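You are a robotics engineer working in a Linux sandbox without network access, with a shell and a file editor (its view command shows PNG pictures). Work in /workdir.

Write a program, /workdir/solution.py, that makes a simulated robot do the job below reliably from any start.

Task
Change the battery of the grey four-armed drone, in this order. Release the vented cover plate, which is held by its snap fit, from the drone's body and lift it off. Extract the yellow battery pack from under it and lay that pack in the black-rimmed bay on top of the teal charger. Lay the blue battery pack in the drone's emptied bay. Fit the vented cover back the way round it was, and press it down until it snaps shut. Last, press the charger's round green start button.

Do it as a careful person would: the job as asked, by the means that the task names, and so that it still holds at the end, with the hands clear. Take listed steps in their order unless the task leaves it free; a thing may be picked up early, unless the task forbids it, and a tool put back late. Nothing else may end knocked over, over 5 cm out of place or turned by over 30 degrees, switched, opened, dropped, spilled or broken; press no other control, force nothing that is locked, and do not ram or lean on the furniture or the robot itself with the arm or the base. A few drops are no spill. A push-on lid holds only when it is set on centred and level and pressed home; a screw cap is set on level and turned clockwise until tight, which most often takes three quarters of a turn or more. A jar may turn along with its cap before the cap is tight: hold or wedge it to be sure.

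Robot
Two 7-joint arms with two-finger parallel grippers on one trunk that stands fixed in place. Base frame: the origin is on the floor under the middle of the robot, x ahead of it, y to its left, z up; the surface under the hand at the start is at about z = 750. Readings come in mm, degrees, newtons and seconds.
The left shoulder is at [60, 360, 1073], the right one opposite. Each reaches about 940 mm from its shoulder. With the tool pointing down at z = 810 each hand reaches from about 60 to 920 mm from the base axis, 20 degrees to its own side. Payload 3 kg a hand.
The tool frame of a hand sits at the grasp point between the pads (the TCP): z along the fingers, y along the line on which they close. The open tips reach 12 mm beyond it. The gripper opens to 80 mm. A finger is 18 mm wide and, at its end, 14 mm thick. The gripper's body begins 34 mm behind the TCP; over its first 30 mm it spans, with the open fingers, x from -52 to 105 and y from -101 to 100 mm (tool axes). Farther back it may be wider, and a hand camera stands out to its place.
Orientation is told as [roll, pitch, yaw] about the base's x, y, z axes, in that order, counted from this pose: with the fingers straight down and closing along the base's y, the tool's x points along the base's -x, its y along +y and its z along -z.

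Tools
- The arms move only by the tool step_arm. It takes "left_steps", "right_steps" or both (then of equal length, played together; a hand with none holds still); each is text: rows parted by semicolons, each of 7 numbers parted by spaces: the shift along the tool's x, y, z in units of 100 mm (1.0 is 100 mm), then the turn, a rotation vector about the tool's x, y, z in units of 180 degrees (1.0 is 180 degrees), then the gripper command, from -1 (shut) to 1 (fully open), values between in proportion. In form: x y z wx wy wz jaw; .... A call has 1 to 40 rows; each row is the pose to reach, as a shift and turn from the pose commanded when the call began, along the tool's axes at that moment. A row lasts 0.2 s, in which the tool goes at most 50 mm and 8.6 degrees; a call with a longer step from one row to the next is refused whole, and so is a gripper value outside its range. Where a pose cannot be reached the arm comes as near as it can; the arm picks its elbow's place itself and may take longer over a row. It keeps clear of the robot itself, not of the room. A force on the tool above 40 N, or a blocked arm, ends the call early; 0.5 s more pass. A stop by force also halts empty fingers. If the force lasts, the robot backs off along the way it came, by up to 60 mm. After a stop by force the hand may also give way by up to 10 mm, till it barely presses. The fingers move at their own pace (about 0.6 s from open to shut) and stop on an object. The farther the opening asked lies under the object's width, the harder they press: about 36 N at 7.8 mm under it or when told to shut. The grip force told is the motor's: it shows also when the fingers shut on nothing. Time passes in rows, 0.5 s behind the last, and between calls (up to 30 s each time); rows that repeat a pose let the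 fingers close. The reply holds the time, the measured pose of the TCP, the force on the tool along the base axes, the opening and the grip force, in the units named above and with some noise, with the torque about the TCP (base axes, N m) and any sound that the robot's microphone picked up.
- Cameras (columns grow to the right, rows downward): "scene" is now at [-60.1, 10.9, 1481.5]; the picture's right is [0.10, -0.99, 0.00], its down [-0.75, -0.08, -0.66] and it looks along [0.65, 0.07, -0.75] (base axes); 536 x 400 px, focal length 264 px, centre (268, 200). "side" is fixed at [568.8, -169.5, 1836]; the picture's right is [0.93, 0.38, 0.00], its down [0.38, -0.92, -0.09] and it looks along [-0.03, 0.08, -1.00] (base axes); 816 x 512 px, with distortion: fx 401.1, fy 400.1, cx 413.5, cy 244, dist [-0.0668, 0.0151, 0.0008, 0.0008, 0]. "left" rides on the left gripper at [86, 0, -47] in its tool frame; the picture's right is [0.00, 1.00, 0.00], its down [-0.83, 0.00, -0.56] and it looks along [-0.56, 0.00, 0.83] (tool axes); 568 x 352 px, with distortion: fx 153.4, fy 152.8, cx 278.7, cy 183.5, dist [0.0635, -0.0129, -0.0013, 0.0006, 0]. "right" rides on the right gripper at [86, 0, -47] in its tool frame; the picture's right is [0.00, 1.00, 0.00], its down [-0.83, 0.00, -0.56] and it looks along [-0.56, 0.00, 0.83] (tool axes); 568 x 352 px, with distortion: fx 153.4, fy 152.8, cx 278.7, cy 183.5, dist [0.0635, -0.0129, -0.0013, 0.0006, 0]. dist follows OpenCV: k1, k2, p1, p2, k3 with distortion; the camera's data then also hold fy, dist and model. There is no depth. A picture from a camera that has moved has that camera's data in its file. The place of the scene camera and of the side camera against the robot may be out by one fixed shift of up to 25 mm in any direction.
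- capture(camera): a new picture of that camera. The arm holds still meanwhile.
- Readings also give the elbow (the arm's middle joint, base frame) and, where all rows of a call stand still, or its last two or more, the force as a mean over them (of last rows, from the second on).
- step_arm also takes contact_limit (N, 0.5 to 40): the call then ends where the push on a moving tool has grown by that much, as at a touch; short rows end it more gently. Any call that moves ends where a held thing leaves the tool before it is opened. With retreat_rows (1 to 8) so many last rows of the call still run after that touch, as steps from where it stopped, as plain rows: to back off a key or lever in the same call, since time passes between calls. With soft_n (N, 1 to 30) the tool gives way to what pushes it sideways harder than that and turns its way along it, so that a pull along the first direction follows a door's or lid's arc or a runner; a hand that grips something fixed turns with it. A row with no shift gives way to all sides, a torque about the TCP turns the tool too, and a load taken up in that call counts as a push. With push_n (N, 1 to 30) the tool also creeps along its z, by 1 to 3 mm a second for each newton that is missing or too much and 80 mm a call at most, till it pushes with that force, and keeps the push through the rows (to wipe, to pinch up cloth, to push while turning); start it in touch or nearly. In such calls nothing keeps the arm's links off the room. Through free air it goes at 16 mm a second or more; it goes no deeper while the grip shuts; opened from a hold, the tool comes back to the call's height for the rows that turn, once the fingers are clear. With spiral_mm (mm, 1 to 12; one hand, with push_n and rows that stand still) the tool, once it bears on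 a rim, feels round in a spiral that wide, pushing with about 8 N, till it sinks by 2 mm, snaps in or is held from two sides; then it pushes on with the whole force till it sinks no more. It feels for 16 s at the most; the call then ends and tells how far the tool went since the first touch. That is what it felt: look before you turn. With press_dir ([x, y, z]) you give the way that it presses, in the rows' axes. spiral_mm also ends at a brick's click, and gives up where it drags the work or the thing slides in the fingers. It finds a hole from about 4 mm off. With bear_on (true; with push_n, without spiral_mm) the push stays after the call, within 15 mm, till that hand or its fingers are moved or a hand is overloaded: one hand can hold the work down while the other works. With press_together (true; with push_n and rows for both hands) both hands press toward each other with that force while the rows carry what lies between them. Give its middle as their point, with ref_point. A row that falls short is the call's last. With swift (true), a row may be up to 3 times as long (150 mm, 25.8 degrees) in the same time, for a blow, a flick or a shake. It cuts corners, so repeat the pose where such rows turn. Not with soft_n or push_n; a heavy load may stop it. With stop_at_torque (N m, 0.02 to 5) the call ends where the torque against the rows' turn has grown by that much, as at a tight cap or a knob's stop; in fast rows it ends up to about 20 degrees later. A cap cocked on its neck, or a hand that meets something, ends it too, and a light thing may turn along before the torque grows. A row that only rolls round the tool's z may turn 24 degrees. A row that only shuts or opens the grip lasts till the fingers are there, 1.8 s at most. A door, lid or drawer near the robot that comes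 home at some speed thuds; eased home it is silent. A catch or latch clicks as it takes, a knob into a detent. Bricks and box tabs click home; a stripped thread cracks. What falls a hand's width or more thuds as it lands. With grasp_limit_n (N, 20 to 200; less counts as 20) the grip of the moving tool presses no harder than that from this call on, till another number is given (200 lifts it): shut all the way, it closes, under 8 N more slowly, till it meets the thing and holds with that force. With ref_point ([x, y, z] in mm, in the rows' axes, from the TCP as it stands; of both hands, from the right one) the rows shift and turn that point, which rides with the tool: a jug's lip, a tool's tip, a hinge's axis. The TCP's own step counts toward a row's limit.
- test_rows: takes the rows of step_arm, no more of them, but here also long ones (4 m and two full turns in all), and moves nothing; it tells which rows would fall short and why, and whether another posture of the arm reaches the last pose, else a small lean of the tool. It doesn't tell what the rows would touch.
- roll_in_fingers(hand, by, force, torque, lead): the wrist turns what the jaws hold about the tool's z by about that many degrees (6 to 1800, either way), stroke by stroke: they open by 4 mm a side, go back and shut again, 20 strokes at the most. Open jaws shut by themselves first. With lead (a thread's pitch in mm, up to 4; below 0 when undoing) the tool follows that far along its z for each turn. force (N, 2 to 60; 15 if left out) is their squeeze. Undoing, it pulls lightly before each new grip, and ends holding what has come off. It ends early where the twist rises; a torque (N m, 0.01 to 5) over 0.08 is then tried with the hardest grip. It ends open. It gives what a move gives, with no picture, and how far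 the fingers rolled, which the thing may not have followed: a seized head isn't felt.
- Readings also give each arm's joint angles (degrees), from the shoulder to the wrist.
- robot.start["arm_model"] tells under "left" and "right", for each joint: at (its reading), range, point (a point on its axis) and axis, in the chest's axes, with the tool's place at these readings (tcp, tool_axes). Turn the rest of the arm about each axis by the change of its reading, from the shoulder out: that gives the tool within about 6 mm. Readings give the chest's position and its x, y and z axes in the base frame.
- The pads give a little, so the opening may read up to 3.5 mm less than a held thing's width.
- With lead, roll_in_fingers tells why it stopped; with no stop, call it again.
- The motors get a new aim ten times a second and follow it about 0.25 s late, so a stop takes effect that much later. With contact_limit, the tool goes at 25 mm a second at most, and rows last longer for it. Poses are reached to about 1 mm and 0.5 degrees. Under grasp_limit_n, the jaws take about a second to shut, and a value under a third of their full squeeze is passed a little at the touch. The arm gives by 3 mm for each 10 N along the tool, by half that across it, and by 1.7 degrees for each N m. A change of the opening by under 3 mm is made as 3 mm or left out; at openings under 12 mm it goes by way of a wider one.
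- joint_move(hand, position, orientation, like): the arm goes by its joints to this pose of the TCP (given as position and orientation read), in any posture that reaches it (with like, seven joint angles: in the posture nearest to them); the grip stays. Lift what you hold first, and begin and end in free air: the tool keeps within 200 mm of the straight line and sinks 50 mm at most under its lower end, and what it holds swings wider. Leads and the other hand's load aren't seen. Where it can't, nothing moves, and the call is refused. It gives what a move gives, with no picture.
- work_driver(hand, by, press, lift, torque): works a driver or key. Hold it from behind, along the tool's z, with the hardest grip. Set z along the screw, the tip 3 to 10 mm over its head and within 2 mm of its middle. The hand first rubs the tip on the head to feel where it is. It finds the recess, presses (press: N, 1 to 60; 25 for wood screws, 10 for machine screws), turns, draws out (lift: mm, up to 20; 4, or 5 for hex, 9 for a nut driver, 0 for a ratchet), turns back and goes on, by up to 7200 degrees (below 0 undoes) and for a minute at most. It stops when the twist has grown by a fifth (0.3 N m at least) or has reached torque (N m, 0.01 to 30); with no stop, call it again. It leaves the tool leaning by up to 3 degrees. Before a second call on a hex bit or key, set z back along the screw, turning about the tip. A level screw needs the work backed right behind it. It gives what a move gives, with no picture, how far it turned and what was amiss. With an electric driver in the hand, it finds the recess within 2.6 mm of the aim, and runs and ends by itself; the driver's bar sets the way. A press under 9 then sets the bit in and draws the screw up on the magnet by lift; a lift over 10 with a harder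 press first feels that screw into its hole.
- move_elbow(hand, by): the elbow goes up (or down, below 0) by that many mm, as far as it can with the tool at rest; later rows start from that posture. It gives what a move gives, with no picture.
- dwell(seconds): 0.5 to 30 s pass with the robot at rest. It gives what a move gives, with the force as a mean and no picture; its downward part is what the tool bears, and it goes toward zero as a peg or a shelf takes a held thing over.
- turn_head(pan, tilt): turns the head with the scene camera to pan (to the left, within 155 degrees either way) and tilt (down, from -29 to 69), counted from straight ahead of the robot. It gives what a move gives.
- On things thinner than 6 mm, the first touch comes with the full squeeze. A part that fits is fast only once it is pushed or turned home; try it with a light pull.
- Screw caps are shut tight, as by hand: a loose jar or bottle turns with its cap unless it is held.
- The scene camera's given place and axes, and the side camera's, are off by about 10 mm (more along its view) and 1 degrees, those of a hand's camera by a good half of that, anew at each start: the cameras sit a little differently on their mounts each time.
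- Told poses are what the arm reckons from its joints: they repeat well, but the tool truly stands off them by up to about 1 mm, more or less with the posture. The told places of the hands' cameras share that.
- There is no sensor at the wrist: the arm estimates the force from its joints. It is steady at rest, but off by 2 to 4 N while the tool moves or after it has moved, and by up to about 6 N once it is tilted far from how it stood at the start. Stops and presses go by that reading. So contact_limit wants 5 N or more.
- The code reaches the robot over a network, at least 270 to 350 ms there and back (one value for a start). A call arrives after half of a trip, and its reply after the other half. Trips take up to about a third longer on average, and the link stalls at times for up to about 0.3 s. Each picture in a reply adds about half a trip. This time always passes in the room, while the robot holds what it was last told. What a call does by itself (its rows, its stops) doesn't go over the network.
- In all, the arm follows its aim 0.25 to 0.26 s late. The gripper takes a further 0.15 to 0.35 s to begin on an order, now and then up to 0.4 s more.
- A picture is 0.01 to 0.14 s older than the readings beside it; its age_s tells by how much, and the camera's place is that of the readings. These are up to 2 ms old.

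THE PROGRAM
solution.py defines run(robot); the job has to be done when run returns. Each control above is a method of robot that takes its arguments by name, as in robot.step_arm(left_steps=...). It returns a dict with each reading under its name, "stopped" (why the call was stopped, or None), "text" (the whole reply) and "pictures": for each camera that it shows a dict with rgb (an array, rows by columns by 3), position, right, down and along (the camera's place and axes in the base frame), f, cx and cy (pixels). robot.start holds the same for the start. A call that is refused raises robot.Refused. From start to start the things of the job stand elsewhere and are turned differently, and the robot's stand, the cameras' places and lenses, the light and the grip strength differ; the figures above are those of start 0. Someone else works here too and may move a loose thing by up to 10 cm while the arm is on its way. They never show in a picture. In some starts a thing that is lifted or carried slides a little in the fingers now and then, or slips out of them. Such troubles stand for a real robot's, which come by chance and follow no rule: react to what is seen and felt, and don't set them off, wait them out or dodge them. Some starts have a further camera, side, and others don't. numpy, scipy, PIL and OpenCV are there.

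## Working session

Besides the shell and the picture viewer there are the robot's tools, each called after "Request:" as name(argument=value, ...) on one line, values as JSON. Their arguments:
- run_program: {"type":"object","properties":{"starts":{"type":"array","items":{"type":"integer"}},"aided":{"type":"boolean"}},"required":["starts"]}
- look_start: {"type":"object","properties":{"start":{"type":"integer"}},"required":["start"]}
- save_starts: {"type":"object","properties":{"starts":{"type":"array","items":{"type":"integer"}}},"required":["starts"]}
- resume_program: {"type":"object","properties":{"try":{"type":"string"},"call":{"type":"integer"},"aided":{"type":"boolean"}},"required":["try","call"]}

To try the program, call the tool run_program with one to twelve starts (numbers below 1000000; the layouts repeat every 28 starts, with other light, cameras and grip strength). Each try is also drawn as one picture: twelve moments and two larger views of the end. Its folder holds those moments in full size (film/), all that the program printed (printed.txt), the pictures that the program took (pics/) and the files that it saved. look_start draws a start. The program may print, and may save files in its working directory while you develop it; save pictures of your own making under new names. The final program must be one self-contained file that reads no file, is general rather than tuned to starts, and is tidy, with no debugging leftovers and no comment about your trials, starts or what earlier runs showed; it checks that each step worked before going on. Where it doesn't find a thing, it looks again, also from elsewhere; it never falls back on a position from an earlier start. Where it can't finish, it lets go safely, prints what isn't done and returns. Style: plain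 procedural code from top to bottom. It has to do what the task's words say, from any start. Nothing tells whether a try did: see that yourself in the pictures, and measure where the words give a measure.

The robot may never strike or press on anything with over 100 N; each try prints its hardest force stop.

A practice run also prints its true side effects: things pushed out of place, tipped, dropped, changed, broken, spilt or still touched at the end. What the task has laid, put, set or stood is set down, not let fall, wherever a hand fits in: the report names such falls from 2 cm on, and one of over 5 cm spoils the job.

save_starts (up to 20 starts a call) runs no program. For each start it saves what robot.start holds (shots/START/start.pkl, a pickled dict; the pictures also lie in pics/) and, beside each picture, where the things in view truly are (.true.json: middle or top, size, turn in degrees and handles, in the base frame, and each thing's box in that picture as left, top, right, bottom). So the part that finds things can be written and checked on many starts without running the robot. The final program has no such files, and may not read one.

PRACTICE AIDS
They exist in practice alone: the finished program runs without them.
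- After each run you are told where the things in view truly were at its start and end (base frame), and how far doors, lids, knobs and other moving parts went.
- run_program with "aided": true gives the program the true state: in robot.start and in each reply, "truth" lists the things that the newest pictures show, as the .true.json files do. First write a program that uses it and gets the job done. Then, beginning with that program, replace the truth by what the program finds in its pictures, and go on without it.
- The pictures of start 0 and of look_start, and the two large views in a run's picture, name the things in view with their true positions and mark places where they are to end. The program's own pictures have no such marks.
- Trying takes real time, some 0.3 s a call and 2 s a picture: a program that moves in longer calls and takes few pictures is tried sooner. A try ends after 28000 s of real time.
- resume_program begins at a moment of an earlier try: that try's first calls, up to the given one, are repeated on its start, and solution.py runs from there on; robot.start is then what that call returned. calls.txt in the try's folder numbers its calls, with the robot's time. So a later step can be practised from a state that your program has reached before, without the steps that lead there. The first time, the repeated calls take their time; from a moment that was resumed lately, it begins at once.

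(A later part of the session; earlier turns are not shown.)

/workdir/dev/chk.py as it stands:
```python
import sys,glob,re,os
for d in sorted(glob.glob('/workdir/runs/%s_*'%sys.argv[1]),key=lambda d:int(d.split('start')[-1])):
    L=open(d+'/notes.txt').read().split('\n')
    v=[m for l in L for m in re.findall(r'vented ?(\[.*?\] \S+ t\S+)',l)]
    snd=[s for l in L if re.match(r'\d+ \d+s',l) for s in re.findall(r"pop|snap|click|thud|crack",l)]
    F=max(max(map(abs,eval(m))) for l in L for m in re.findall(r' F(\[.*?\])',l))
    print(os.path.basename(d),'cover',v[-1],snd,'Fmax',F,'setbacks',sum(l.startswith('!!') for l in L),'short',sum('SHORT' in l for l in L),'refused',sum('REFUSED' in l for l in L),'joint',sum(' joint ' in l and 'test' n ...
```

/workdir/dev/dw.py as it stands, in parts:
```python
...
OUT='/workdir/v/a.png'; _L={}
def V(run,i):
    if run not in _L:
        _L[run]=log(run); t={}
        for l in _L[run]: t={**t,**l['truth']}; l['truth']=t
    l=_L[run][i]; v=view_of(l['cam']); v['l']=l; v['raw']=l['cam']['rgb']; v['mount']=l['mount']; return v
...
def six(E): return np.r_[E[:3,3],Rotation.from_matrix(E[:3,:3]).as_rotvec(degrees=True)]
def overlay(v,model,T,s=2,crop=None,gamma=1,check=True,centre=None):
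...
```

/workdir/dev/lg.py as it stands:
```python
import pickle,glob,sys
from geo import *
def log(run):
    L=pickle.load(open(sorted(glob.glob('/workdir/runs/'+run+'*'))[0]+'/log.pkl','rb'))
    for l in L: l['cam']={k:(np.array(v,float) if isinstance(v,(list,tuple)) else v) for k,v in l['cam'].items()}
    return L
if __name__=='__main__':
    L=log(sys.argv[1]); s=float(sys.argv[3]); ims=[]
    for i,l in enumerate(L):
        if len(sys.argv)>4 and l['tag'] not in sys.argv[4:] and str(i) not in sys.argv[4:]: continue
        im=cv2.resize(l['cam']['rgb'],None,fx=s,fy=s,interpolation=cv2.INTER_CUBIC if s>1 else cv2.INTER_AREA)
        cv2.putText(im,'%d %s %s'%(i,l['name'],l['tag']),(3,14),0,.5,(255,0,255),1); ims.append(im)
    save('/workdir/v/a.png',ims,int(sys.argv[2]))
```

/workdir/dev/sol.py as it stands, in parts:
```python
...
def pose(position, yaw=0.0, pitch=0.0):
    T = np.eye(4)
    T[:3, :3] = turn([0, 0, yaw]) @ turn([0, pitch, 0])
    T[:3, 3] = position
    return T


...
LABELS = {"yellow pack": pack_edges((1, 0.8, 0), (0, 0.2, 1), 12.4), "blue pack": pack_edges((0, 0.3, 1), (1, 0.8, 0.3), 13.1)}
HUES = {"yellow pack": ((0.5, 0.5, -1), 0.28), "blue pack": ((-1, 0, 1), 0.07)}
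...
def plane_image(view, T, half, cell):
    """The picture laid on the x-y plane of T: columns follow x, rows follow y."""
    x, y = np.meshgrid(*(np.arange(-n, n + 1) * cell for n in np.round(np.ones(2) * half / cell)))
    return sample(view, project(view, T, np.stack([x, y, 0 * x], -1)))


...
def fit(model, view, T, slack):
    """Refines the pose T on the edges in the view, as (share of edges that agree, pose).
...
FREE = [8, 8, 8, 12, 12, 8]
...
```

```bash
cd /workdir; python3 dev/chk.py 039; cat dev/c.py; grep -n "blue pack in the drone" -A60 runs/039_start45/notes.txt | cut -c1-260 | head -130
```

```text
039_start28 cover [419, 170, 797] -90 t0 ['pop', 'snap', 'click'] Fmax 6.7 setbacks 0 short 0 refused 0 joint 1
039_start33 cover [369, 170, 797] -90 t0 ['pop', 'snap', 'click'] Fmax 6.7 setbacks 2 short 0 refused 0 joint 1
039_start40 cover [420, 170, 797] -90 t0 ['pop', 'snap', 'click'] Fmax 9.8 setbacks 0 short 0 refused 0 joint 1
039_start41 cover [369, 119, 797] -91 t0 ['pop', 'snap', 'click'] Fmax 3.2 setbacks 0 short 0 refused 1 joint 2
039_start42 cover [419, 120, 797] -89 t0 ['pop', 'snap', 'click'] Fmax 4.6 setbacks 3 short 0 refused 0 joint 1
039_start43 cover [369, 171, 797] -89 t0 ['pop', 'snap', 'click'] Fmax 4.9 setbacks 0 short 0 refused 0 joint 4
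039_start44 cover [418, 170, 797] -90 t0 ['pop', 'snap', 'click'] Fmax 4.4 setbacks 0 short 0 refused 0 joint 1
039_start45 cover [369, 171, 797] -90 t0 ['pop', 'snap', 'click'] Fmax 3.7 setbacks 6 short 0 refused 0 joint 3
039_start46 cover [368, 170, 797] -90 t0 ['pop', 'snap', 'click'] Fmax 4.4 setbacks 3 short 0 refused 0 joint 19
039_start47 cover [368, 120, 797] -89 t0 ['pop', 'snap', 'click'] Fmax 3.9 setbacks 0 short 0 refused 0 joint 1
"""c.py run start from [count]: compact notes"""
import sys,re
L=open('/workdir/runs/%s_start%s/notes.txt'%tuple(sys.argv[1:3])).read().split('\n')
i=next(k for k,l in enumerate(L) if re.search(sys.argv[3],l)); n=int(sys.argv[4]) if len(sys.argv)>4 else 40
J='j' in sys.argv[5:]; last={}
for l in L[i:i+n]:
    m=re.match(r'(\d+) (\d+)s (\w+) (\w)\w+ (\[.*?\]) (\[.*?\]) F(\[.*?\]) o(\S+) j(\[.*?\]) (.*)',l)
    if m:
        p,o,F=(eval(m.group(k)) for k in (5,6,7))
        print(m.group(1),m.group(4).upper()+('' if m.group(3)=='step_' else ' '+m.group(3)),'%.0f %.0f %.1f|%.0f %.0f %.0f'%(*p,*o),'F%.0f,%.0f,%.0f'%tuple(F) if max(map(abs,F))>3.5 else '','o'+m.group(8),m.group(9).replace(' ','') if J else '',re.sub(r'stopped in row \d+ \(\w+ hand\): the ','',m.group(10))[:28].strip())
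    elif ' capture ' in l:
        head=' '.join(l.split()[:4]).replace('capture ',''); out=''
        for nm,v in re.findall(r'(yellow|blue ba|vented|drone b) ?(\[.*?\] \S+ t\S+)',l):
            if last.get(nm)!=v: out+=' '+nm[0]+v.replace(' ','',2).replace('None','')
            last[nm]=v
        print(head+out)
    else: print(re.sub(r'\s+',' ',l).replace('hand would fall short','').replace('recognise','')[:150 if 'test' in l else 90])
88:== lay the blue pack in the drone @88
89-89 150s step_ right [412.0, -305.1, 853.8] [0.3, 0.0, 89.9] F[1.8, 0.3, 0.0] o44.4 j[-45, -6, 58, 163, 16, 21, -92]  
90-90 capture scene #17 yellow [812, -345, 790] -90 t0 blue ba[293, -195, 760] -27 t0 drone b[364, 170, 753] -103 tNone vented [384, 394, 802] -91 t3
91-    spot(blue pack) -> [ 308. -198.  770.    0.    0.  -30.]  2.2s
92-93 154s step_ right [411.8, -303.9, 856.2] [0.3, 0.0, 89.9] F[2.0, 0.5, -0.7] o44.4 j[-44, -7, 58, 163, 17, 21, -93]  
93-94 160s joint right [307.9, -197.9, 856.9] [0.3, -0.3, 149.8] F[-1.7, 1.5, 0.5] o44.4 j[63, 12, -34, 143, -164, -27, 46]  
94-95 160s step_ right [308.0, -199.1, 831.9] [0.8, 0.0, 150.3] F[-1.1, 1.0, 0.9] o44.4 j[64, 17, -37, 143, -156, -25, 36]  
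95-96 capture right #18 yellow [812, -345, 790] -90 t0 blue ba[293, -195, 760] -27 t0 drone b[364, 170, 753] -103 tNone vented [384, 394, 802] -91 t3
96-    recognise(blue pack) -> 1.28 [ 293.8 -196.9  763.8   -1.9   15.2  -26.2]  0.3s
97-98 163s step_ right [294.2, -195.8, 832.9] [1.2, -0.7, 154.0] F[1.2, 1.2, -1.6] o44.4 j[67, 16, -39, 145, -155, -25, 32]  
98-99 capture right #19 yellow [812, -345, 790] -90 t0 blue ba[293, -195, 760] -27 t0 drone b[364, 170, 753] -103 tNone vented [384, 394, 802] -91 t3
99-    recognise(blue pack) -> 1.25 [ 294.5 -197.2  763.4   -4.3   20.   -26.3]  0.3s
100-100 165s step_ right [293.9, -197.7, 792.0] [1.3, -0.7, 154.0] F[0.1, 2.2, -1.9] o44.4 j[57, 22, -30, 145, -146, -19, 22]  
101-101 capture right #20 yellow [812, -345, 790] -90 t0 blue ba[293, -195, 760] -27 t0 drone b[364, 170, 753] -103 tNone vented [384, 394, 802] -91 t3
102-    recognise(blue pack) -> 1.27 [ 295.  -197.7  765.6   -0.9   13.   -27.6]  0.4s
103-!! the blue pack isn't where it was a moment ago
104:== lay the blue pack in the drone @101
105-102 168s step_ right [294.1, -197.3, 792.0] [1.3, -0.7, 154.5] F[0.1, 0.1, 0.7] o44.4 j[57, 22, -30, 145, -146, -19, 22]  
106-103 169s step_ right [294.3, -197.6, 832.3] [1.2, -0.8, 154.5] F[1.0, 2.9, -2.2] o44.4 j[68, 16, -40, 145, -154, -25, 31]  
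107-105 capture right #21 yellow [812, -345, 790] -90 t0 blue ba[293, -195, 760] -27 t0 drone b[364, 170, 753] -103 tNone vented [384, 394, 802] -91 t3
108-    recognise(blue pack) -> 1.26 [ 294.4 -197.3  763.2   -3.3   19.7  -26.2]  0.2s
109-106 172s step_ right [294.7, -197.1, 793.2] [1.7, -1.0, 154.0] F[-1.5, 0.7, -1.3] o44.4 j[58, 22, -31, 145, -146, -20, 22]  
110-107 capture right #22 yellow [812, -345, 790] -90 t0 blue ba[293, -195, 760] -27 t0 drone b[364, 170, 753] -103 tNone vented [384, 395, 802] -91 t3
111-    recognise(blue pack) -> 1.22 [ 294.9 -197.3  765.    -0.6   13.   -27.2]  0.7s
112-!! the blue pack isn't where it was a moment ago
113:== lay the blue pack in the drone @107
114-108 174s step_ right [294.5, -196.9, 792.8] [1.7, -1.0, 154.0] F[-0.9, -0.3, -2.9] o44.4 j[58, 22, -31, 145, -146, -20, 21]  
115-109 176s step_ right [294.3, -197.5, 831.6] [1.6, -1.1, 154.0] F[-1.2, -1.0, -3.7] o44.4 j[68, 17, -40, 145, -153, -26, 30]  
116-111 capture right #23 yellow [812, -345, 790] -90 t0 blue ba[293, -195, 760] -27 t0 drone b[364, 170, 753] -103 tNone vented [384, 394, 802] -91 t3
117-    recognise(blue pack) -> 1.27 [ 294.3 -197.4  763.5   -0.8   18.7  -26.6]  0.5s
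118-112 178s step_ right [294.2, -196.8, 792.9] [1.4, -0.7, 153.7] F[-0.2, 1.7, -0.3] o44.4 j[58, 22, -32, 145, -145, -20, 21]  
119-113 capture right #24 yellow [812, -345, 790] -90 t0 blue ba[293, -195, 760] -27 t0 drone b[364, 170, 753] -103 tNone vented [384, 394, 802] -91 t3
120-    recognise(blue pack) -> 1.25 [ 294.7 -197.7  765.1   -0.3   13.   -27.2]  0.6s
121-!! the blue pack isn't where it was a moment ago
122:== lay the blue pack in the drone @113
123-114 181s step_ right [294.1, -196.6, 793.3] [1.4, -0.7, 153.7] F[-0.6, 1.7, -0.4] o44.4 j[58, 22, -32, 145, -145, -20, 21]  
124-115 182s step_ right [294.2, -197.4, 831.7] [1.3, -0.8, 153.6] F[0.8, 1.9, -1.5] o44.4 j[69, 17, -41, 145, -153, -25, 30]  
125-117 capture right #25 yellow [812, -345, 790] -90 t0 blue ba[293, -195, 760] -27 t0 drone b[364, 170, 753] -103 tNone vented [384, 394, 802] -91 t3
126-    recognise(blue pack) -> 1.26 [ 294.3 -197.2  763.2   -2.    20.2  -26. ]  0.6s
127-118 185s step_ right [294.3, -196.7, 793.1] [1.5, -0.6, 154.2] F[-1.5, 1.2, 0.0] o44.4 j[59, 22, -32, 145, -145, -20, 20]  
128-119 capture right #26 yellow [812, -345, 790] -90 t0 blue ba[293, -195, 760] -27 t0 drone b[364, 170, 753] -103 tNone vented [384, 395, 802] -91 t3
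129-    recognise(blue pack) -> 1.28 [ 294.7 -197.6  765.3   -0.9   13.3  -27.1]  0.3s
130-!! the blue pack isn't where it was a moment ago
131:== lay the blue pack in the drone @119
132-120 188s step_ right [294.3, -196.6, 793.1] [1.4, -0.7, 154.2] F[-1.0, 1.4, 0.4] o44.4 j[59, 22, -32, 145, -145, -20, 20]  
133-121 189s step_ right [294.4, -197.3, 832.5] [1.3, -0.7, 154.1] F[0.8, 1.2, -0.7] o44.4 j[70, 17, -42, 145, -153, -25, 30]  
134-123 capture right #27 yellow [812, -345, 790] -90 t0 blue ba[293, -195, 760] -27 t0 drone b[364, 170, 753] -103 tNone vented [384, 394, 802] -91 t3
135-    recognise(blue pack) -> 1.28 [ 294.8 -197.7  764.4   -3.1   18.7  -26.5]  0.2s
136-124 192s step_ right [294.5, -196.9, 793.3] [1.4, -0.6, 154.2] F[-0.7, 1.2, -0.8] o44.4 j[59, 22, -33, 145, -144, -20, 20]  
137-125 capture right #28 yellow [812, -345, 790] -90 t0 blue ba[293, -195, 760] -27 t0 drone b[364, 170, 753] -103 tNone vented [384, 395, 802] -91 t3
138-    recognise(blue pack) -> 1.25 [ 295.5 -197.8  765.6   -1.4   12.9  -27.4]  0.3s
139-!! the blue pack isn't where it was a moment ago
140:== lay the blue pack in the drone @125
141-126 194s step_ right [294.6, -197.1, 793.3] [1.4, -0.7, 154.2] F[0.1, 1.4, -0.5] o44.4 j[59, 22, -33, 145, -144, -20, 19]  
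142-127 196s step_ right [294.3, -197.3, 832.0] [1.4, -0.7, 154.1] F[-0.4, 2.0, -1.9] o44.4 j[70, 17, -43, 145, -152, -25, 29]  
143-129 capture right #29 yellow [812, -345, 790] -90 t0 blue ba[293, -195, 760] -27 t0 drone b[364, 170, 753] -103 tNone vented [384, 394, 802] -91 t3
144-    recognise(blue pack) -> 1.21 [ 294.1 -197.1  762.9   -1.6   20.6  -26.1]  0.3s
145-130 198s step_ right [294.6, -197.1, 792.1] [1.5, -0.6, 154.2] F[-1.1, 1.3, -0.1] o44.4 j[60, 22, -33, 145, -143, -20, 19]  
146-131 capture right #30 yellow [812, -345, 790] -90 t0 blue ba[293, -195, 760] -27 t0 drone b[364, 170, 753] -103 tNone vented [384, 395, 802] -91 t3
147-    recognise(blue pack) -> 1.27 [ 294.9 -197.6  765.4   -1.5   12.9  -27. ]  0.5s
148-!! the blue pack isn't where it was a moment ago
149:== lay the blue pack in the drone @131
150-132 201s step_ right [294.5, -197.1, 792.4] [1.4, -0.7, 154.2] F[-1.1, 1.0, 0.3] o44.4 j[59, 22, -33, 145, -143, -20, 19]  
151-133 202s step_ right [294.6, -196.4, 831.8] [1.4, -0.7, 154.1] F[0.6, 0.6, -1.0] o44.4 j[71, 17, -43, 145, -152, -25, 28]  
152-135 capture right #31 yellow [812, -345, 790] -90 t0 blue ba[293, -195, 760] -27 t0 drone b[364, 170, 753] -103 tNone vented [384, 394, 802] -91 t3
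153-    recognise(blue pack) -> 1.30 [ 292.9 -196.6  769.7   -0.    -0.   -26.7]  0.4s
154-137 capture right #32 yellow [812, -345, 790] -90 t0 blue ba[293, -195, 760] -27 t0 drone b[364, 170, 753] -103 tNone vented [384, 394, 802] -91 t3
155-    recognise(blue pack) -> 1.30 [ 292.8 -196.6  769.7   -0.    -0.   -26.7]  0.4s
156-138 207s step_ right [292.7, -196.9, 799.0] [1.7, -0.9, 153.8] F[-0.4, 1.2, -1.8] o44.4 j[62, 22, -36, 145, -144, -21, 20]  
157-139 capture right #33 yellow [812, -345, 790] -90 t0 blue ba[293, -195, 760] -27 t0 drone b[364, 170, 753] -103 tNone vented [384, 395, 802] -91 t3
158-    recognise(blue pack) -> 1.41 [ 293.3 -196.4  769.7   -0.    -0.   -26.6]  0.3s
159-140 208s step_ right [293.6, -196.7, 793.7] [1.7, -0.9, 153.3] F[0.4, 0.8, -1.4] o44.4 j[61, 22, -34, 145, -143, -21, 19]  
160-141 210s step_ right [293.6, -196.0, 792.8] [1.7, -0.9, 153.2] F[1.0, 1.0, -1.5] o44.4 j[61, 22, -34, 145, -142, -21, 19]  
161-142 211s step_ right [292.8, -196.8, 772.0] [1.1, -0.7, 153.3] F[-0.2, 1.9, -1.1] o44.4 j[53, 24, -28, 146, -138, -17, 13]  
162-143 213s step_ right [292.7, -196.8, 771.9] [1.1, -0.8, 153.3] F[-0.3, 1.1, -0.6] o25.2 j[53, 24, -28, 146, -138, -17, 13]  
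163-144 214s step_ right [292.8, -196.4, 789.9] [1.1, -0.8, 153.2] F[-0.6, -0.2, -2.8] o25.2 j[59, 22, -33, 146, -141, -19, 17]  
164-145 216s step_ right [338.3, -165.0, 789.9] [0.2, -0.2, 153.8] F[0.7, -1.7, -2.0] o25.2 j[60, 28, -34, 136, -140, -25, 19]  
165-146 218s step_ right [337.8, -163.9, 772.7] [-0.1, 0.2, 153.2] F[-1.1, 1.9, 0.5] o25.2 j[57, 30, -31, 136, -137, -22, 16]  stopped in row 7 (right hand): the force on the tool changed by as muc
166-147 220s step_ right [337.8, -163.9, 772.8] [-0.1, 0.2, 153.2] F[-1.3, 2.0, -0.3] o46.2 j[57, 30, -31, 136, -137, -22, 16]  
167-148 221s step_ right [338.4, -165.3, 792.0] [-0.1, 0.2, 153.2] F[1.2, -0.3, -2.2] o46.2 j[61, 27, -35, 137, -140, -24, 19]  
168-149 223s step_ right [292.9, -196.5, 832.3] [1.2, -1.0, 153.5] F[0.2, 1.9, -2.9] o46.2 j[72, 17, -45, 146, -150, -26, 27]  
169-150 225s step_ right [293.0, -196.5, 832.1] [1.1, -0.9, 153.5] F[1.3, 1.3, -2.1] o46.2 j[72, 17, -45, 146, -150, -26, 27]  
170-153 227s step_ right [293.0, -196.1, 857.7] [1.1, -1.0, 153.5] F[0.1, 0.1, -0.8] o46.2 j[79, 13, -51, 145, -156, -29, 34]  
171-154 231s joint right [338.0, -163.6, 857.3] [-0.1, -0.1, 153.3] F[-0.7, -0.5, -1.0] o46.2 j[38, -7, -3, 167, 0, 19, -117]  
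172-155 232s step_ right [338.8, -163.2, 832.0] [-0.1, -0.1, 153.2] F[-1.2, -0.1, 1.5] o46.2 j[38, 0, -3, 166, 0, 14, -118]  
173-156 capture right #34 yellow [812, -345, 790] -90 t0 blue ba[338, -164, 760] -27 t0 drone b[364, 170, 753] -103 tNone vented [382, 395, 798] -92 t11
174-    recognise(blue pack) -> 1.34 [ 337.8 -164.8  769.7   -0.    -0.   -26.9]  0.3s
175-157 235s step_ right [337.9, -164.9, 798.0] [0.4, 0.2, 153.3] F[2.0, 0.7, -0.7] o46.2 j[38, 7, -2, 165, 0, 7, -118]  
176-158 capture right #35 yellow [812, -345, 790] -90 t0 blue ba[338, -164, 760] -27 t0 drone b[364, 170, 753] -103 tNone vented [382, 395, 798] -92 t11
177-    recognise(blue pack) -> 1.46 [ 337.6 -164.5  769.7   -0.    -0.   -27. ]  0.4s
178-159 237s step_ right [337.7, -165.0, 792.8] [-0.1, -0.1, 152.7] F[0.2, -1.5, -1.5] o46.2 j[36, 8, 0, 165, 2, 6, -119]  
179-160 238s step_ right [337.8, -164.9, 793.0] [-0.1, -0.1, 153.3] F[-0.6, -1.3, -0.2] o46.2 j[36, 8, 0, 165, 2, 6, -119]  
180-161 239s step_ right [337.7, -163.7, 771.5] [-0.1, -0.1, 153.2] F[1.2, 0.6, -0.4] o46.2 j[35, 14, 0, 164, 2, 1, -119]  
181-162 241s step_ right [337.5, -163.8, 771.5] [-0.1, -0.1, 152.9] F[2.1, 0.2, 0.1] o25.2 j[35, 14, 0, 164, 2, 1, -119]  
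182-163 243s step_ right [336.8, -164.1, 831.9] [-0.1, -0.1, 152.9] F[1.3, 3.4, -2.0] o25.2 j[36, -1, 0, 166, 0, 14, -118]  
183-165 246s step_ right [364.8, -1.0, 831.3] [0.1, 0.3, 120.1] F[-1.2, 1.5, -1.1] o25.2 j[46, 14, 2, 142, -2, 23, -68]  
184-167 248s step_ right [370.7, 192.8, 844.6] [-0.3, 0.0, 77.5] F[0.2, -1.0, 0.4] o25.2 j[63, 32, -3, 108, 2, 39, -18]  
185-168 capture right #36 yellow [812, -345, 790] -90 t0 blue ba[371, 193, 833] -102 t0 drone b[364, 170, 753] -103 tNone vented [382, 395, 798] -92 t11
186-    recognise(drone) -> 1.49 [ 364.   168.3  803.9   -0.1   -0.1 -102.6]  0.6s
187-    pack_in_hand() -> [  -0.4   -0.5   -2.3   -0.4    0.  -180. ]  0.4s
188-169 251s step_ right [363.8, 168.7, 820.8] [-0.3, -0.1, 77.6] F[0.1, -0.4, -1.2] o25.2 j[63, 31, -3, 113, 2, 34, -19]  
189-170 capture right #37 yellow [812, -345, 790] -90 t0 blue ba[364, 169, 809] -102 t0 drone b[364, 170, 753] -103 tNone vented [382, 395, 798] -92 t11
190-    recognise(drone) -> 1.15 [ 363.9  168.4  803.7   -0.1   -0.  -102.6]  0.8s
191-    pack_in_hand() -> [ -0.4  -0.5  -2.3  -0.4   0.1 180. ]  0.4s
192-171 254s step_ right [363.6, 168.5, 808.8] [-0.2, 0.0, 77.1] F[0.1, 1.0, -1.4] o25.2 j[63, 33, -3, 113, 2, 33, -18]  
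193-172 255s step_ right [363.6, 168.6, 809.8] [-0.4, 0.5, 77.7] F[-0.1, -0.1, -2.1] o25.2 j[63, 33, -3, 113, 2, 33, -18]  
194-173 258s step_ right [363.6, 169.4, 791.9] [-0.2, 0.1, 77.6] F[0.1, 0.6, -0.1] o25.2 j[62, 35, -2, 112, 2, 31, -19]  stopped in row 8 (right hand): the force on the tool changed by as muc
195-174 260s step_ right [363.6, 169.5, 792.0] [-0.2, 0.1, 77.7] F[0.4, 1.0, 0.2] o33.2 j[62, 35, -2, 112, 2, 31, -19]  
196-175 261s step_ right [363.3, 169.1, 832.0] [-0.2, 0.1, 77.7] F[0.5, -0.9, -2.4] o33.2 j[62, 30, -2, 113, 1, 35, -18]  
197-177 263s step_ right [368.9, 193.0, 844.6] [-0.2, 0.2, 77.1] F[1.0, 0.3, -1.6] o33.2 j[63, 32, -2, 108, 1, 39, -17]  
198-178 capture right #38 yellow [812, -345, 790] -90 t0 blue ba[364, 170, 763] -102 t0 drone b[364, 170, 753] -103 tNone vented [382, 395, 798] -92 t11
199-    recognise(drone) -> 1.79 [ 363.9  168.5  803.8   -0.1   -0.1 -102.6]  0.7s
200-    recognise(blue pack) -> 1.34 [ 363.9  168.3  772.7   -0.    -0.  -102.1]  0.4s
201-== snap the cover back on @178
202-179 266s step_ left [373.5, 365.8, 830.1] [0.0, -0.1, -101.0] F[-1.5, 0.5, -1.7] o64.4 j[5, -3, -7, 171, -2, 12, -100]  
203-180 266s step_ left [373.5, 366.7, 829.9] [0.0, 0.0, -101.0] F[-1.7, 0.3, -1.2] o64.4 j[5, -3, -7, 171, -2, 12, -100]  
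204-182 capture right #39 yellow [812, -345, 790] -90 t0 blue ba[364, 170, 763] -102 t0 drone b[364, 170, 753] -103 tNone vented [382, 396, 821] -92 t11
205-    recognise(drone) -> 1.80 [ 363.9  168.5  803.8   -0.1   -0.1 -102.6]  0.5s
206-184 271s step_ right [434.9, -151.7, 873.0] [0.5, 0.0, 100.1] F[1.5, 1.9, -1.7] o33.2 j[35, 2, -6, 150, 0, 27, -71]  
207-185 272s step_ left [373.7, 366.9, 832.7] [0.0, 0.0, -101.0] F[-1.4, -0.2, -2.0] o64.4 j[5, -4, -7, 171, -2, 13, -100]  
208-186 274s step_ left [372.6, 282.4, 832.4] [-0.1, 0.0, -101.4] F[-0.7, 2.3, 1.0] o64.4 j[13, -3, 0, 169, 0, 13, -87]  
209-187 275s step_ left [369.2, 247.7, 834.5] [0.0, -0.1, -101.3] F[-1.2, 1.1, 0.3] o64.4 j[16, -3, 4, 168, 1, 14, -82]  
```

```bash
cd /workdir; python3 dev/c.py 039 46 "== release" 260 | cut -c1-170
```

```text
== release the cover and lift it off @31
32 L 355 118 839.8|-0 0 -100  o80.0  
34 L 356 142 836.9|0 -0 -100  o80.0  
35 left #10 y[365,169,790] -90 t0 b[300,-201,760] -48 t0 d[365,169,753] -102 t v[369,170,796] -90 t0
 (cover) -> 1.35 [ 365. 168.8 804.1 0.1 -0.1 -102. ] 0.7s
36 R 434 -148 874.0|0 0 100  o56.1  
38 R 495 69 831.9|0 -20 143  o56.1  
39 L 357 142 812.7|0 -0 -101  o80.0  
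40 L 357 141 812.7|0 -0 -101  o80.0  
41 L 357 142 798.6|0 -0 -101  o80.0  
42 L 358 142 798.8|-0 -0 -100  o69.3  pop
43 R 478 82 776.1|0 -20 143  o56.1  
44 R 478 81 776.3|0 -20 143  o31.9  
45 L 357 142 808.9|0 0 -100  o69.3  
46 L 361 141 809.1|0 0 -100  o69.3  
47 R 478 81 776.3|0 -20 143  o55.9  
48 R 497 67 842.5|0 -20 143  o55.9  
49 R 434 -148 873.0|0 -0 100  o55.9  
50 L 362 141 823.5|0 0 -100  o60.9  
51 L 362 142 822.8|0 0 -100  o0.0  held thing left the tool; t
!! the cover slipped out of the fingers
== release the cover and lift it off @51
52 L 362 142 822.9|0 0 -100  o80.0  
53 L 362 142 831.2|0 0 -100  o80.0  
55 L 368 177 832.3|0 -0 -100  o80.0  
56 left #11 y[363,170,790] -89 t0 d[363,170,753] -101 t v[373,169,795] -91 t0
 (cover) -> 1.10 [ 363.5 147.1 802.1 0.6 0.9 -102. ] 7.3s
58 L 362 154 834.7|0 0 -100  o80.0  
59 left #12
 (cover) -> 1.38 [ 369. 166.9 803.6 -0.1 0.1 -102.6] 2.8s
60 R 434 -148 873.0|0 -0 100  o55.9  
62 R 494 68 832.2|0 -20 143  o55.9  
63 L 361 140 812.0|-0 0 -101  o80.0  
64 L 360 140 812.2|0 0 -101  o80.0  
65 L 361 140 798.7|-1 -0 -101  o80.0  force on the tool changed b
66 L 361 140 798.7|-1 -0 -101  o69.3  
67 R 478 81 775.9|0 -20 143  o55.9  
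68 R 478 81 776.1|0 -20 143  o31.9  
69 L 361 140 808.7|-0 -0 -101  o69.3  
70 L 366 139 808.4|-0 -0 -101  o69.3  
71 R 478 81 776.1|0 -20 143  o55.9  
72 R 496 67 840.7|0 -20 143  o55.9  
73 R 434 -148 873.6|-0 -0 100  o55.9  
74 L 366 139 823.4|-0 -0 -101  o69.3  
75 L 365 175 822.8|0 0 -101  o69.3  
76 L 367 212 822.7|0 -0 -100  o69.3  
77 L 371 246 822.6|0 0 -100  o69.3  
78 L 372 282 809.8|0 0 -100  o69.3  
79 L 372 367 805.5|0 -0 -100  o69.3  
== lay the yellow pack in the charger @79
80 R 434 -148 873.6|0 0 100  o46.0  
82 R 364 171 840.5|0 0 78  o46.0  
83 right #13 y[363,169,790] -89 t0 d[363,170,753] -102 t v[383,394,802] -91 t0
 (yellow pack) -> 1.25 [362.7 171.7 799.9 -0. -0. -89.2] 0.3s
85 R 363 172 840.0|0 -0 91  o46.0  
86 right #14
 (yellow pack) -> 1.39 [362.6 171.5 799.9 -0. -0. -89.4] 0.3s
87 R 363 172 829.0|0 -0 91  o46.0  
88 right #15
 (yellow pack) -> 1.42 [362.7 171.4 799.9 -0. -0. -89.5] 0.3s
89 R 363 172 823.3|0 0 90  o46.0  
90 R 363 172 823.6|-0 0 91  o46.0  
91 R 363 171 800.9|0 -0 90  o46.0  
92 R 363 171 801.0|0 -0 90  o25.4  
93 R 363 171 831.5|0 -0 90  o25.4  
95 R 440 -274 833.3|0 0 90  o25.4  
97 R 811 -277 855.1|0 0 90  o25.2  
98 right #16 y[812,-278,839] -90 t0
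 (charger) -> 1.38 [ 812.3 -341.5 779.8 -0. -0. -89.9] 3.3s
100 R 783 -300 854.9|0 0 90  o25.2  
101 right #17 y[782,-302,839] -90 t0 v[384,394,802] -91 t0
 (charger) -> 1.42 [ 811.7 -341.5 779.8 -0. -0. -89.9] 0.5s
 pack_in_hand() -> [ 0.6 0.6 -6.4 -0. 0.7 -179.8] 0.3s
102 R 812 -342 832.5|-0 1 90  o25.2  
103 right #18 y[812,-344,816] -90 t0
 (charger) -> 1.28 [ 811.4 -341.8 778.9 0.1 -0.2 -89.8] 0.8s
 pack_in_hand() -> [ 0.6 0.5 -6.1 -0.1 0.7 -179.9] 0.4s
104 R 812 -341 821.2|-0 1 90  o25.2  
105 R 812 -342 820.8|0 0 90  o25.2  
106 R 812 -343 806.3|-0 0 90  o25.2  force on the tool changed b
107 R 812 -343 806.5|-0 1 90  o44.1  
108 R 812 -342 831.8|-0 1 90  o44.1  
110 R 781 -302 854.7|-0 0 90  o44.1  
111 right #19 y[811,-344,790] -90 t0 v[383,394,802] -91 t0
 (charger) -> 1.26 [ 811.5 -342. 779. 0. -0.2 -90. ] 1.2s
 (yellow pack) -> 1.26 [ 811.5 -341.6 799.9 0. 0. -90.2] 0.7s
113 R 412 -304 853.3|0 -0 90  o44.1  
== lay the blue pack in the drone @113
114 R 412 -304 853.5|0 -0 90  o47.0  
115 scene #20
 spot(blue pack) -> [ 326. -194. 770. 0. 0. -50.] 2.1s
117 R 324 -194 832.1|0 -0 130  o47.0  
118 right #21
 (blue pack) -> 1.35 [ 299.7 -199.9 769.9 0. -0. -47.7] 1.9s
121 R 325 -194 857.5|0 -0 130  o47.0  
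122 R joint 300 -199 856.7|1 -0 132  o47.0  
123 R 300 -200 832.2|2 0 132  o47.0  
124 right #22 v[384,394,802] -91 t0
 (blue pack) -> 0.00 [ 298.8 -200. 769.9 0. 0. -47.5] 9.6s
125 test right : row 6, 7, 8, 9, 10, 11, 12, 13, 14, 15, 16, 17, 18 (row 6: joint 5, 6 at its end (1 is at the shoulder); short by 5.0 mm and 4.0 de
127 R 300 -201 857.3|2 0 132  o47.0  
128 R joint 440 -260 940.0|0 18 0  o47.0  
129 right #23
 spot(blue pack) -> [ 300. -200. 770. 0. 0. -50.] 2.2s
132 R joint 300 -199 856.7|1 -0 130  o47.0  
133 R 300 -201 831.6|2 -0 130  o47.0  
134 right #24 v[383,394,802] -91 t0
 (blue pack) -> 0.00 [ 298.6 -200.1 769.9 0. 0. -47.8] 11.1s
135 scene #25
 spot(blue pack) -> [ 326. -196. 770. 0. 0. -50.] 1.8s
138 R 300 -200 858.3|2 -0 130  o47.0  
139 R joint 326 -195 856.9|-0 -0 130  o47.0  
140 R 325 -197 832.2|0 0 130  o47.0  
141 right #26 v[384,394,802] -91 t0
 (blue pack) -> 1.32 [ 299.8 -199.6 769.9 -0. -0. -47.5] 2.0s
144 R 325 -197 856.4|0 0 130  o47.0  
145 R joint 300 -199 857.1|2 -0 132  o47.0  
146 R 299 -200 831.3|1 -0 133  o47.0  
147 right #27
 (blue pack) -> 0.00 [ 298.6 -200.1 769.9 -0. 0. -47.5] 12.9s
148 test right : row 10, 11, 12, 13, 14, 15, 16, 17 (row 10: joint 5, 6 at its end (1 is at the shoulder); short by 20.0 mm and 7.0 degrees; another
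150 R 299 -200 857.7|1 -0 132  o47.0  
151 R joint 470 -500 939.5|0 -5 10  o47.0  
152 right #28
 spot(blue pack) -> None 1.9s
153 scene #29
 spot(blue pack) -> [ 326. -196. 770. 0. 0. -50.] 1.9s
155 R 327 -195 832.3|-0 0 130  o47.0  
156 right #30 v[384,395,802] -91 t0
 (blue pack) -> 1.32 [ 299.2 -199.5 769.9 -0. 0. -47.7] 2.1s
159 R 326 -195 857.3|-0 0 130  o47.0  
160 R joint 299 -199 856.5|1 -0 132  o47.0  
161 R 299 -200 832.5|2 -0 132  o47.0  
162 right #31 v[384,394,802] -91 t0
 (blue pack) -> 0.00 [ 298.9 -199.9 769.9 -0. 0. -47.4] 12.7s
163 test right : row 4, 5, 6, 7, 8, 9, 10, 11, 12, 13 (row 4: joint 5, 6 at its end (1 is at the shoulder); short by 23.0 mm and 7.0 degrees; anothe
165 R 298 -200 857.1|2 -0 132  o47.0  
166 R joint 440 21 939.5|-0 18 40  o47.0  
167 right #32
 spot(blue pack) -> None 1.9s
168 scene #33
 spot(blue pack) -> [ 326. -196. 770. 0. 0. -50.] 1.9s
170 R 325 -197 833.6|0 -0 130  o47.0  
171 right #34 v[383,394,802] -91 t0
 (blue pack) -> 1.33 [ 299.7 -199.6 769.9 0. 0. -47.3] 1.9s
174 R 325 -197 856.8|0 -0 130  o47.0  
175 R joint 300 -200 857.2|1 -0 133  o47.0  
176 R 299 -199 832.0|1 -0 132  o47.0  
177 right #35 v[384,394,802] -91 t1
 (blue pack) -> 0.00 [ 298.6 -200.2 769.9 -0. 0. -47.5] 14.7s
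!! the blue pack is nowhere to be seen
== lay the blue pack in the drone @177
178 R 299 -200 832.2|1 -0 132  o47.0  
179 scene #36
 spot(blue pack) -> [ 326. -196. 770. 0. 0. -50.] 1.8s
182 R 299 -200 856.6|1 -0 132  o47.0  
183 R joint 326 -196 857.1|-0 0 130  o47.0  
184 R 326 -196 831.9|0 -0 130  o47.0  
185 right #37
 (blue pack) -> 1.35 [ 299.7 -199.7 769.9 0. -0. -47.6] 1.9s
188 R 326 -196 856.5|0 -0 130  o47.0  
189 R joint 300 -200 856.6|2 -0 132  o47.0  
190 R 299 -200 832.1|1 0 132  o47.0  
191 right #38
 (blue pack) -> 0.00 [ 298.9 -200.3 769.9 -0. 0. -47.7] 12.1s
192 test right : row 6, 7, 8, 9, 10, 11, 12, 13, 14, 15, 16, 17, 18 (row 6: joint 5, 6 at its end (1 is at the shoulder); short by 5.0 mm and 4.0 de
194 R 299 -200 857.1|1 0 132  o47.0  
195 R joint 440 -259 939.8|-0 18 0  o47.0  
196 right #39
 spot(blue pack) -> [ 300. -200. 770. 0. 0. -50.] 2.1s
199 R joint 300 -199 856.8|1 -0 130  o47.0  
200 R 300 -200 832.5|2 -0 130  o47.0  
201 right #40
 (blue pack) -> 0.00 [ 298.7 -200.1 769.9 -0. 0. -47.7] 10.1s
202 scene #41
 spot(blue pack) -> [ 326. -196. 770. 0. 0. -50.] 2.1s
205 R 300 -201 856.7|2 -0 130  o47.0  
206 R joint 352 -87 872.4|-21 1 129  o47.0  stopped (left hand): the he
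207 R 327 -196 831.3|-0 -0 130  o47.0  
208 right #42 v[392,390,758] -95 t0
 (blue pack) -> 1.32 [ 299.9 -199.6 769.9 0. -0. -47.5] 1.5s
211 R 327 -195 857.2|-0 -0 130  o47.0  
212 R joint 300 -199 856.9|1 -0 133  o47.0  
213 R 300 -200 831.9|1 0 132  o47.0  
214 right #43
 (blue pack) -> 0.00 [ 298.8 -200.2 769.9 -0. 0. -47.3] 11.3s
215 test right : row 9, 10, 11, 12, 13, 14, 15, 16, 17 (row 9: joint 5, 6 at its end (1 is at the shoulder); short by 10.0 mm and 4.0 degrees; anoth
217 R 300 -199 857.9|1 -0 132  o47.0  
218 R joint 470 -500 940.0|0 -5 10  o47.0  
219 right #44
 spot(blue pack) -> None 1.4s
220 scene #45
 spot(blue pack) -> [ 326. -196. 770. 0. 0. -50.] 1.8s
222 R 327 -195 832.1|0 0 130  o47.0  
223 right #46
 (blue pack) -> 1.35 [ 299.5 -199.4 769.9 0. 0. -47.6] 1.8s
226 R 327 -196 856.3|0 0 130  o47.0  
227 R joint 300 -199 857.1|1 -0 132  o47.0  
228 R 299 -200 831.4|1 -0 132  o47.0  
229 right #47
 (blue pack) -> 0.91 [ 298.5 -200.1 769.9 -0. 0. -47.7] 10.7s
232 R 300 -199 857.5|1 -0 132  o47.0  
233 R joint 318 -155 857.1|0 -0 132  o47.0  
234 R 318 -155 841.9|0 0 132  o47.0  
235 right #48
 (blue pack) -> 1.27 [ 300. -199.3 769.9 0. -0. -47.7] 0.4s
236 R 300 -199 799.0|1 -0 132  o47.0  
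237 right #49 b[371,-193,760] -40 t0
 (blue pack) -> 1.39 [ 370.9 -191.4 769.9 -0. -0. -40.3] 2.2s
!! the blue pack isn't where it was a moment ago
== lay the blue pack in the drone @237
238 R 300 -199 798.9|1 -0 132  o47.0  
239 R 301 -199 832.1|1 -0 133  o47.0  
241 R 371 -192 832.4|0 -0 140  o47.0  
242 right #50
 (blue pack) -> 1.29 [ 371.2 -192.1 769.9 -0. -0. -39.5] 0.4s
243 R 371 -191 798.5|0 0 140  o47.0  
244 right #51
 (blue pack) -> 1.34 [ 371.2 -191.6 769.9 -0. -0. -39.8] 0.3s
245 R 371 -192 793.3|-0 -0 140  o47.0  
246 R 371 -192 770.7|-0 0 140  o47.0  
247 R 371 -192 770.8|-0 0 140  o25.4  
248 R 371 -192 832.0|-0 0 140  o25.4  
250 R 364 2 832.4|0 -0 120  o25.4  
252 R 370 196 844.1|0 0 78  o25.4  
253 right #52 b[370,195,832] -103 t0
 (drone) -> 1.63 [ 362.4 171.4 803.7 -0. 0.1 -101.3] 0.9s
 pack_in_hand() -> [ 0. 0.8 -2. -0.4 -0.1 179.7] 0.3s
254 R 363 171 819.6|-0 0 79  o25.4  
255 right #53 b[363,170,808] -101 t0
 (drone) -> 1.35 [ 362.3 171.2 803.7 -0. 0.2 -101.3] 1.0s
 pack_in_hand() -> [ 0. 0.4 -1.8 -0.5 0. 179.9] 0.4s
256 R 362 171 808.0|-0 -0 79  o25.4  
257 R 363 171 809.1|-0 -0 79  o25.4  
258 R 363 171 792.2|-0 -0 79  o25.4  force on the tool changed b
259 R 363 171 792.3|-0 -0 78  o33.4  
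260 R 363 171 831.8|-0 -0 78  o33.4  
262 R 368 196 845.3|0 0 79  o33.4  
263 right #54 b[364,170,763] -102 t0
 (drone) -> 1.86 [ 362.6 171.4 803.5 -0.1 0.1 -101.3] 0.7s
 (blue pack) -> 1.42 [ 363. 172.3 772.9 -0. -0. -101.6] 0.3s
== snap the cover back on @263
264 L 372 366 805.5|0 -0 -100  o80.0  
265 L 371 366 832.2|0 -0 -100  o80.0  
267 L 378 401 832.4|0 -0 -101  o80.0  
268 left #55
 (cover) -> 1.42 [ 387.6 388.5 767. -0.1 0.4 -107.1] 0.6s
269 L 377 362 785.9|-0 1 -105  o80.0  
270 L 378 363 787.3|0 1 -105  o80.0  
271 L 377 362 772.6|0 0 -106  o80.0  
272 L 377 362 772.8|-0 0 -106  o59.0  
273 L 377 362 817.8|-0 0 -106  o57.8  
274 L 369 366 818.0|-0 0 -100  o57.5  
276 right #56 v[380,394,803] -90 t2
 (drone) -> 1.85 [ 362.6 171.4 803.5 -0. 0.1 -101.3] 0.7s
278 R 431 -149 871.5|-0 -0 100  o33.4  
279 L 368 282 821.1|-0 0 -100  o57.5  
280 L 367 247 821.7|-0 0 -100  o57.5  
281 L 367 211 822.9|-0 0 -100  o57.5  
282 L 363 176 821.0|-0 0 -100  o57.5  
```

```bash
cd /workdir; cat dev/dw.py; python3 dev/c.py 039 33 "== find the drone" 40 | cut -c1-170
```

```text
from sol import *
from lg import log
from geo import save
import pickle,glob,sys
np.set_printoptions(precision=2,suppress=True,linewidth=200)
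OUT='/workdir/v/a.png'; _L={}
def V(run,i):
    if run not in _L:
        _L[run]=log(run); t={}
        for l in _L[run]: t={**t,**l['truth']}; l['truth']=t
    l=_L[run][i]; v=view_of(l['cam']); v['l']=l; v['raw']=l['cam']['rgb']; v['mount']=l['mount']; return v
def N(run): V(run,0); return len(_L[run])
def handT(v):
    r=v['l']['reading']; h=v['l']['name']; T=pose(r[h+'_position']); T[:3,:3]=Rotation.from_euler('xyz',r[h+'_orientation'],degrees=True).as_matrix(); return T
def six(E): return np.r_[E[:3,3],Rotation.from_matrix(E[:3,:3]).as_rotvec(degrees=True)]
def overlay(v,model,T,s=2,crop=None,gamma=1,check=True,centre=None):
    im=cv2.resize((255*(v['raw']/255.)**gamma).astype(np.uint8),None,fx=s,fy=s,interpolation=cv2.INTER_CUBIC)
    if model is not None:
        P=project(v,T,model[:,:3]); px,ac,f=measure(model,v,T,1); ok=f&(abs(((P-px)*ac).sum(1))<1)
        for p,o in zip(P,ok): cv2.circle(im,tuple(((p+.5)*s-.5).round().astype(int)),1,(0,255,0) if o or not check else (255,0,0),-1)
    if crop:
        c=(project(v,T,np.zeros((1,3)))[0] if centre is None else np.array(centre))*s; im=cv2.getRectSubPix(im,crop,tuple(map(float,c)))
    return im
== find the drone @3
5 scene #1 y[365,169,790] -90 t0 b[437,-207,760] 23 t0 d[365,169,753] -102 t
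 spot(drone) -> [ 384. 176. 804. 0. 0. -100.] 1.5s
7 R 410 176 905.0|-0 0 -0  o80.0  
8 right #2 v[369,171,796] -90 t0
10 R 437 170 849.9|0 30 0  o80.0  
11 right #3
13 R 370 220 845.4|0 -0 85  o80.0  
14 right #4
16 R 315 179 844.9|0 0 170  o80.0  
17 right #5
 study_drone(right) -> [ 364.5 170.3 804.2 0. 0. -102.6] 49.5s
19 R 433 -151 874.5|0 -0 100  o80.0  
21 L 390 171 905.5|0 0 0  o80.0  
22 left #6
24 L 428 178 849.9|-0 30 0  o80.0  
25 left #7
27 L 315 173 845.6|0 0 -175  o80.0  
28 left #8
30 L 359 117 840.3|-0 0 -100  o80.0  
31 left #9
 study_drone(left) -> [ 366.3 165.7 806.7 0. 0. -112.5] 46.1s
!! the two hands don't see the drone in the same place
== find the drone @31
33 L 420 431 1000.0|-0 -0 0  o80.0  
35 R 391 171 904.5|-0 0 -0  o80.0  
36 right #10
38 R 437 169 850.1|0 30 0  o80.0  
39 right #11
41 R 368 220 845.5|0 0 85  o80.0  
42 right #12
44 R 315 178 844.6|-0 -0 170  o80.0  
45 right #13
 study_drone(right) -> [ 364.5 170.3 804. 0. 0. -102.2] 37.2s
47 R 433 -150 874.7|-0 0 100  o80.0  
49 L 390 170 904.5|0 0 0  o80.0  
50 left #14
52 L 430 179 849.4|0 30 0  o80.0  
53 left #15
55 L 314 173 844.4|0 0 -175  o80.0  
```

```bash
cd /workdir/dev; cat > /tmp/q.py <<'E'
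import sys; sys.path.insert(0,'/workdir/dev')
from dw import *
ims=[]
for run,i,g in (('039_start46',22,pose([298.8,-200,769.9],-47.5)),('039_start46',21,pose([299.7,-199.9,769.9],-47.7)),('039_start45',19,pose([293,-196.6,769.7],-26.7)),('039_start45',20,pose([293,-196.6,769.7],-26.7))):
    v=V(run,i); lab=LABELS['blue pack']
    a,T=fit(lab,v,g,[5,5,.05,.05,.05,3]); a2,T2=fit(lab,v,g,FREE)
    im,_=plane_image(v,T,(26,13),1); hue=HUES['blue pack'][0]
    print(run,i,a,six(T),a2,six(T2),np.percentile(im@hue/(im.max(2)+30),[50,90,99]))
    ims.append(overlay(v,lab,T,3,(500,400)))
cv2.imwrite(OUT,np.vstack([np.hstack(ims[:2]),np.hstack(ims[2:])])[...,::-1])
E
python3 /tmp/q.py
```

```text
039_start46 22 0.7419354838709677 [ 298.76 -199.99  769.9     0.      0.    -47.46] 0.8064516129032258 [ 294.75 -195.93  761.93    1.82    2.3   -47.63] [-0.03  0.06  0.19]
039_start46 21 0.8951612903225806 [ 299.71 -199.86  769.9    -0.     -0.    -47.7 ] 0.9193548387096774 [ 296.51 -197.79  765.44    0.43    1.18  -47.81] [0.08 0.17 0.24]
039_start45 19 0.7903225806451613 [ 293.15 -196.39  769.7    -0.     -0.    -26.54] 0.9032258064516129 [ 288.86 -194.38  762.74   -0.52    3.89  -26.64] [0.19 0.33 0.44]
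039_start45 20 0.782258064516129 [ 292.72 -196.25  769.7    -0.     -0.    -26.77] 0.9758064516129032 [ 288.14 -194.28  765.08   -1.29    2.58  -26.9 ] [0.26 0.46 0.57]
```

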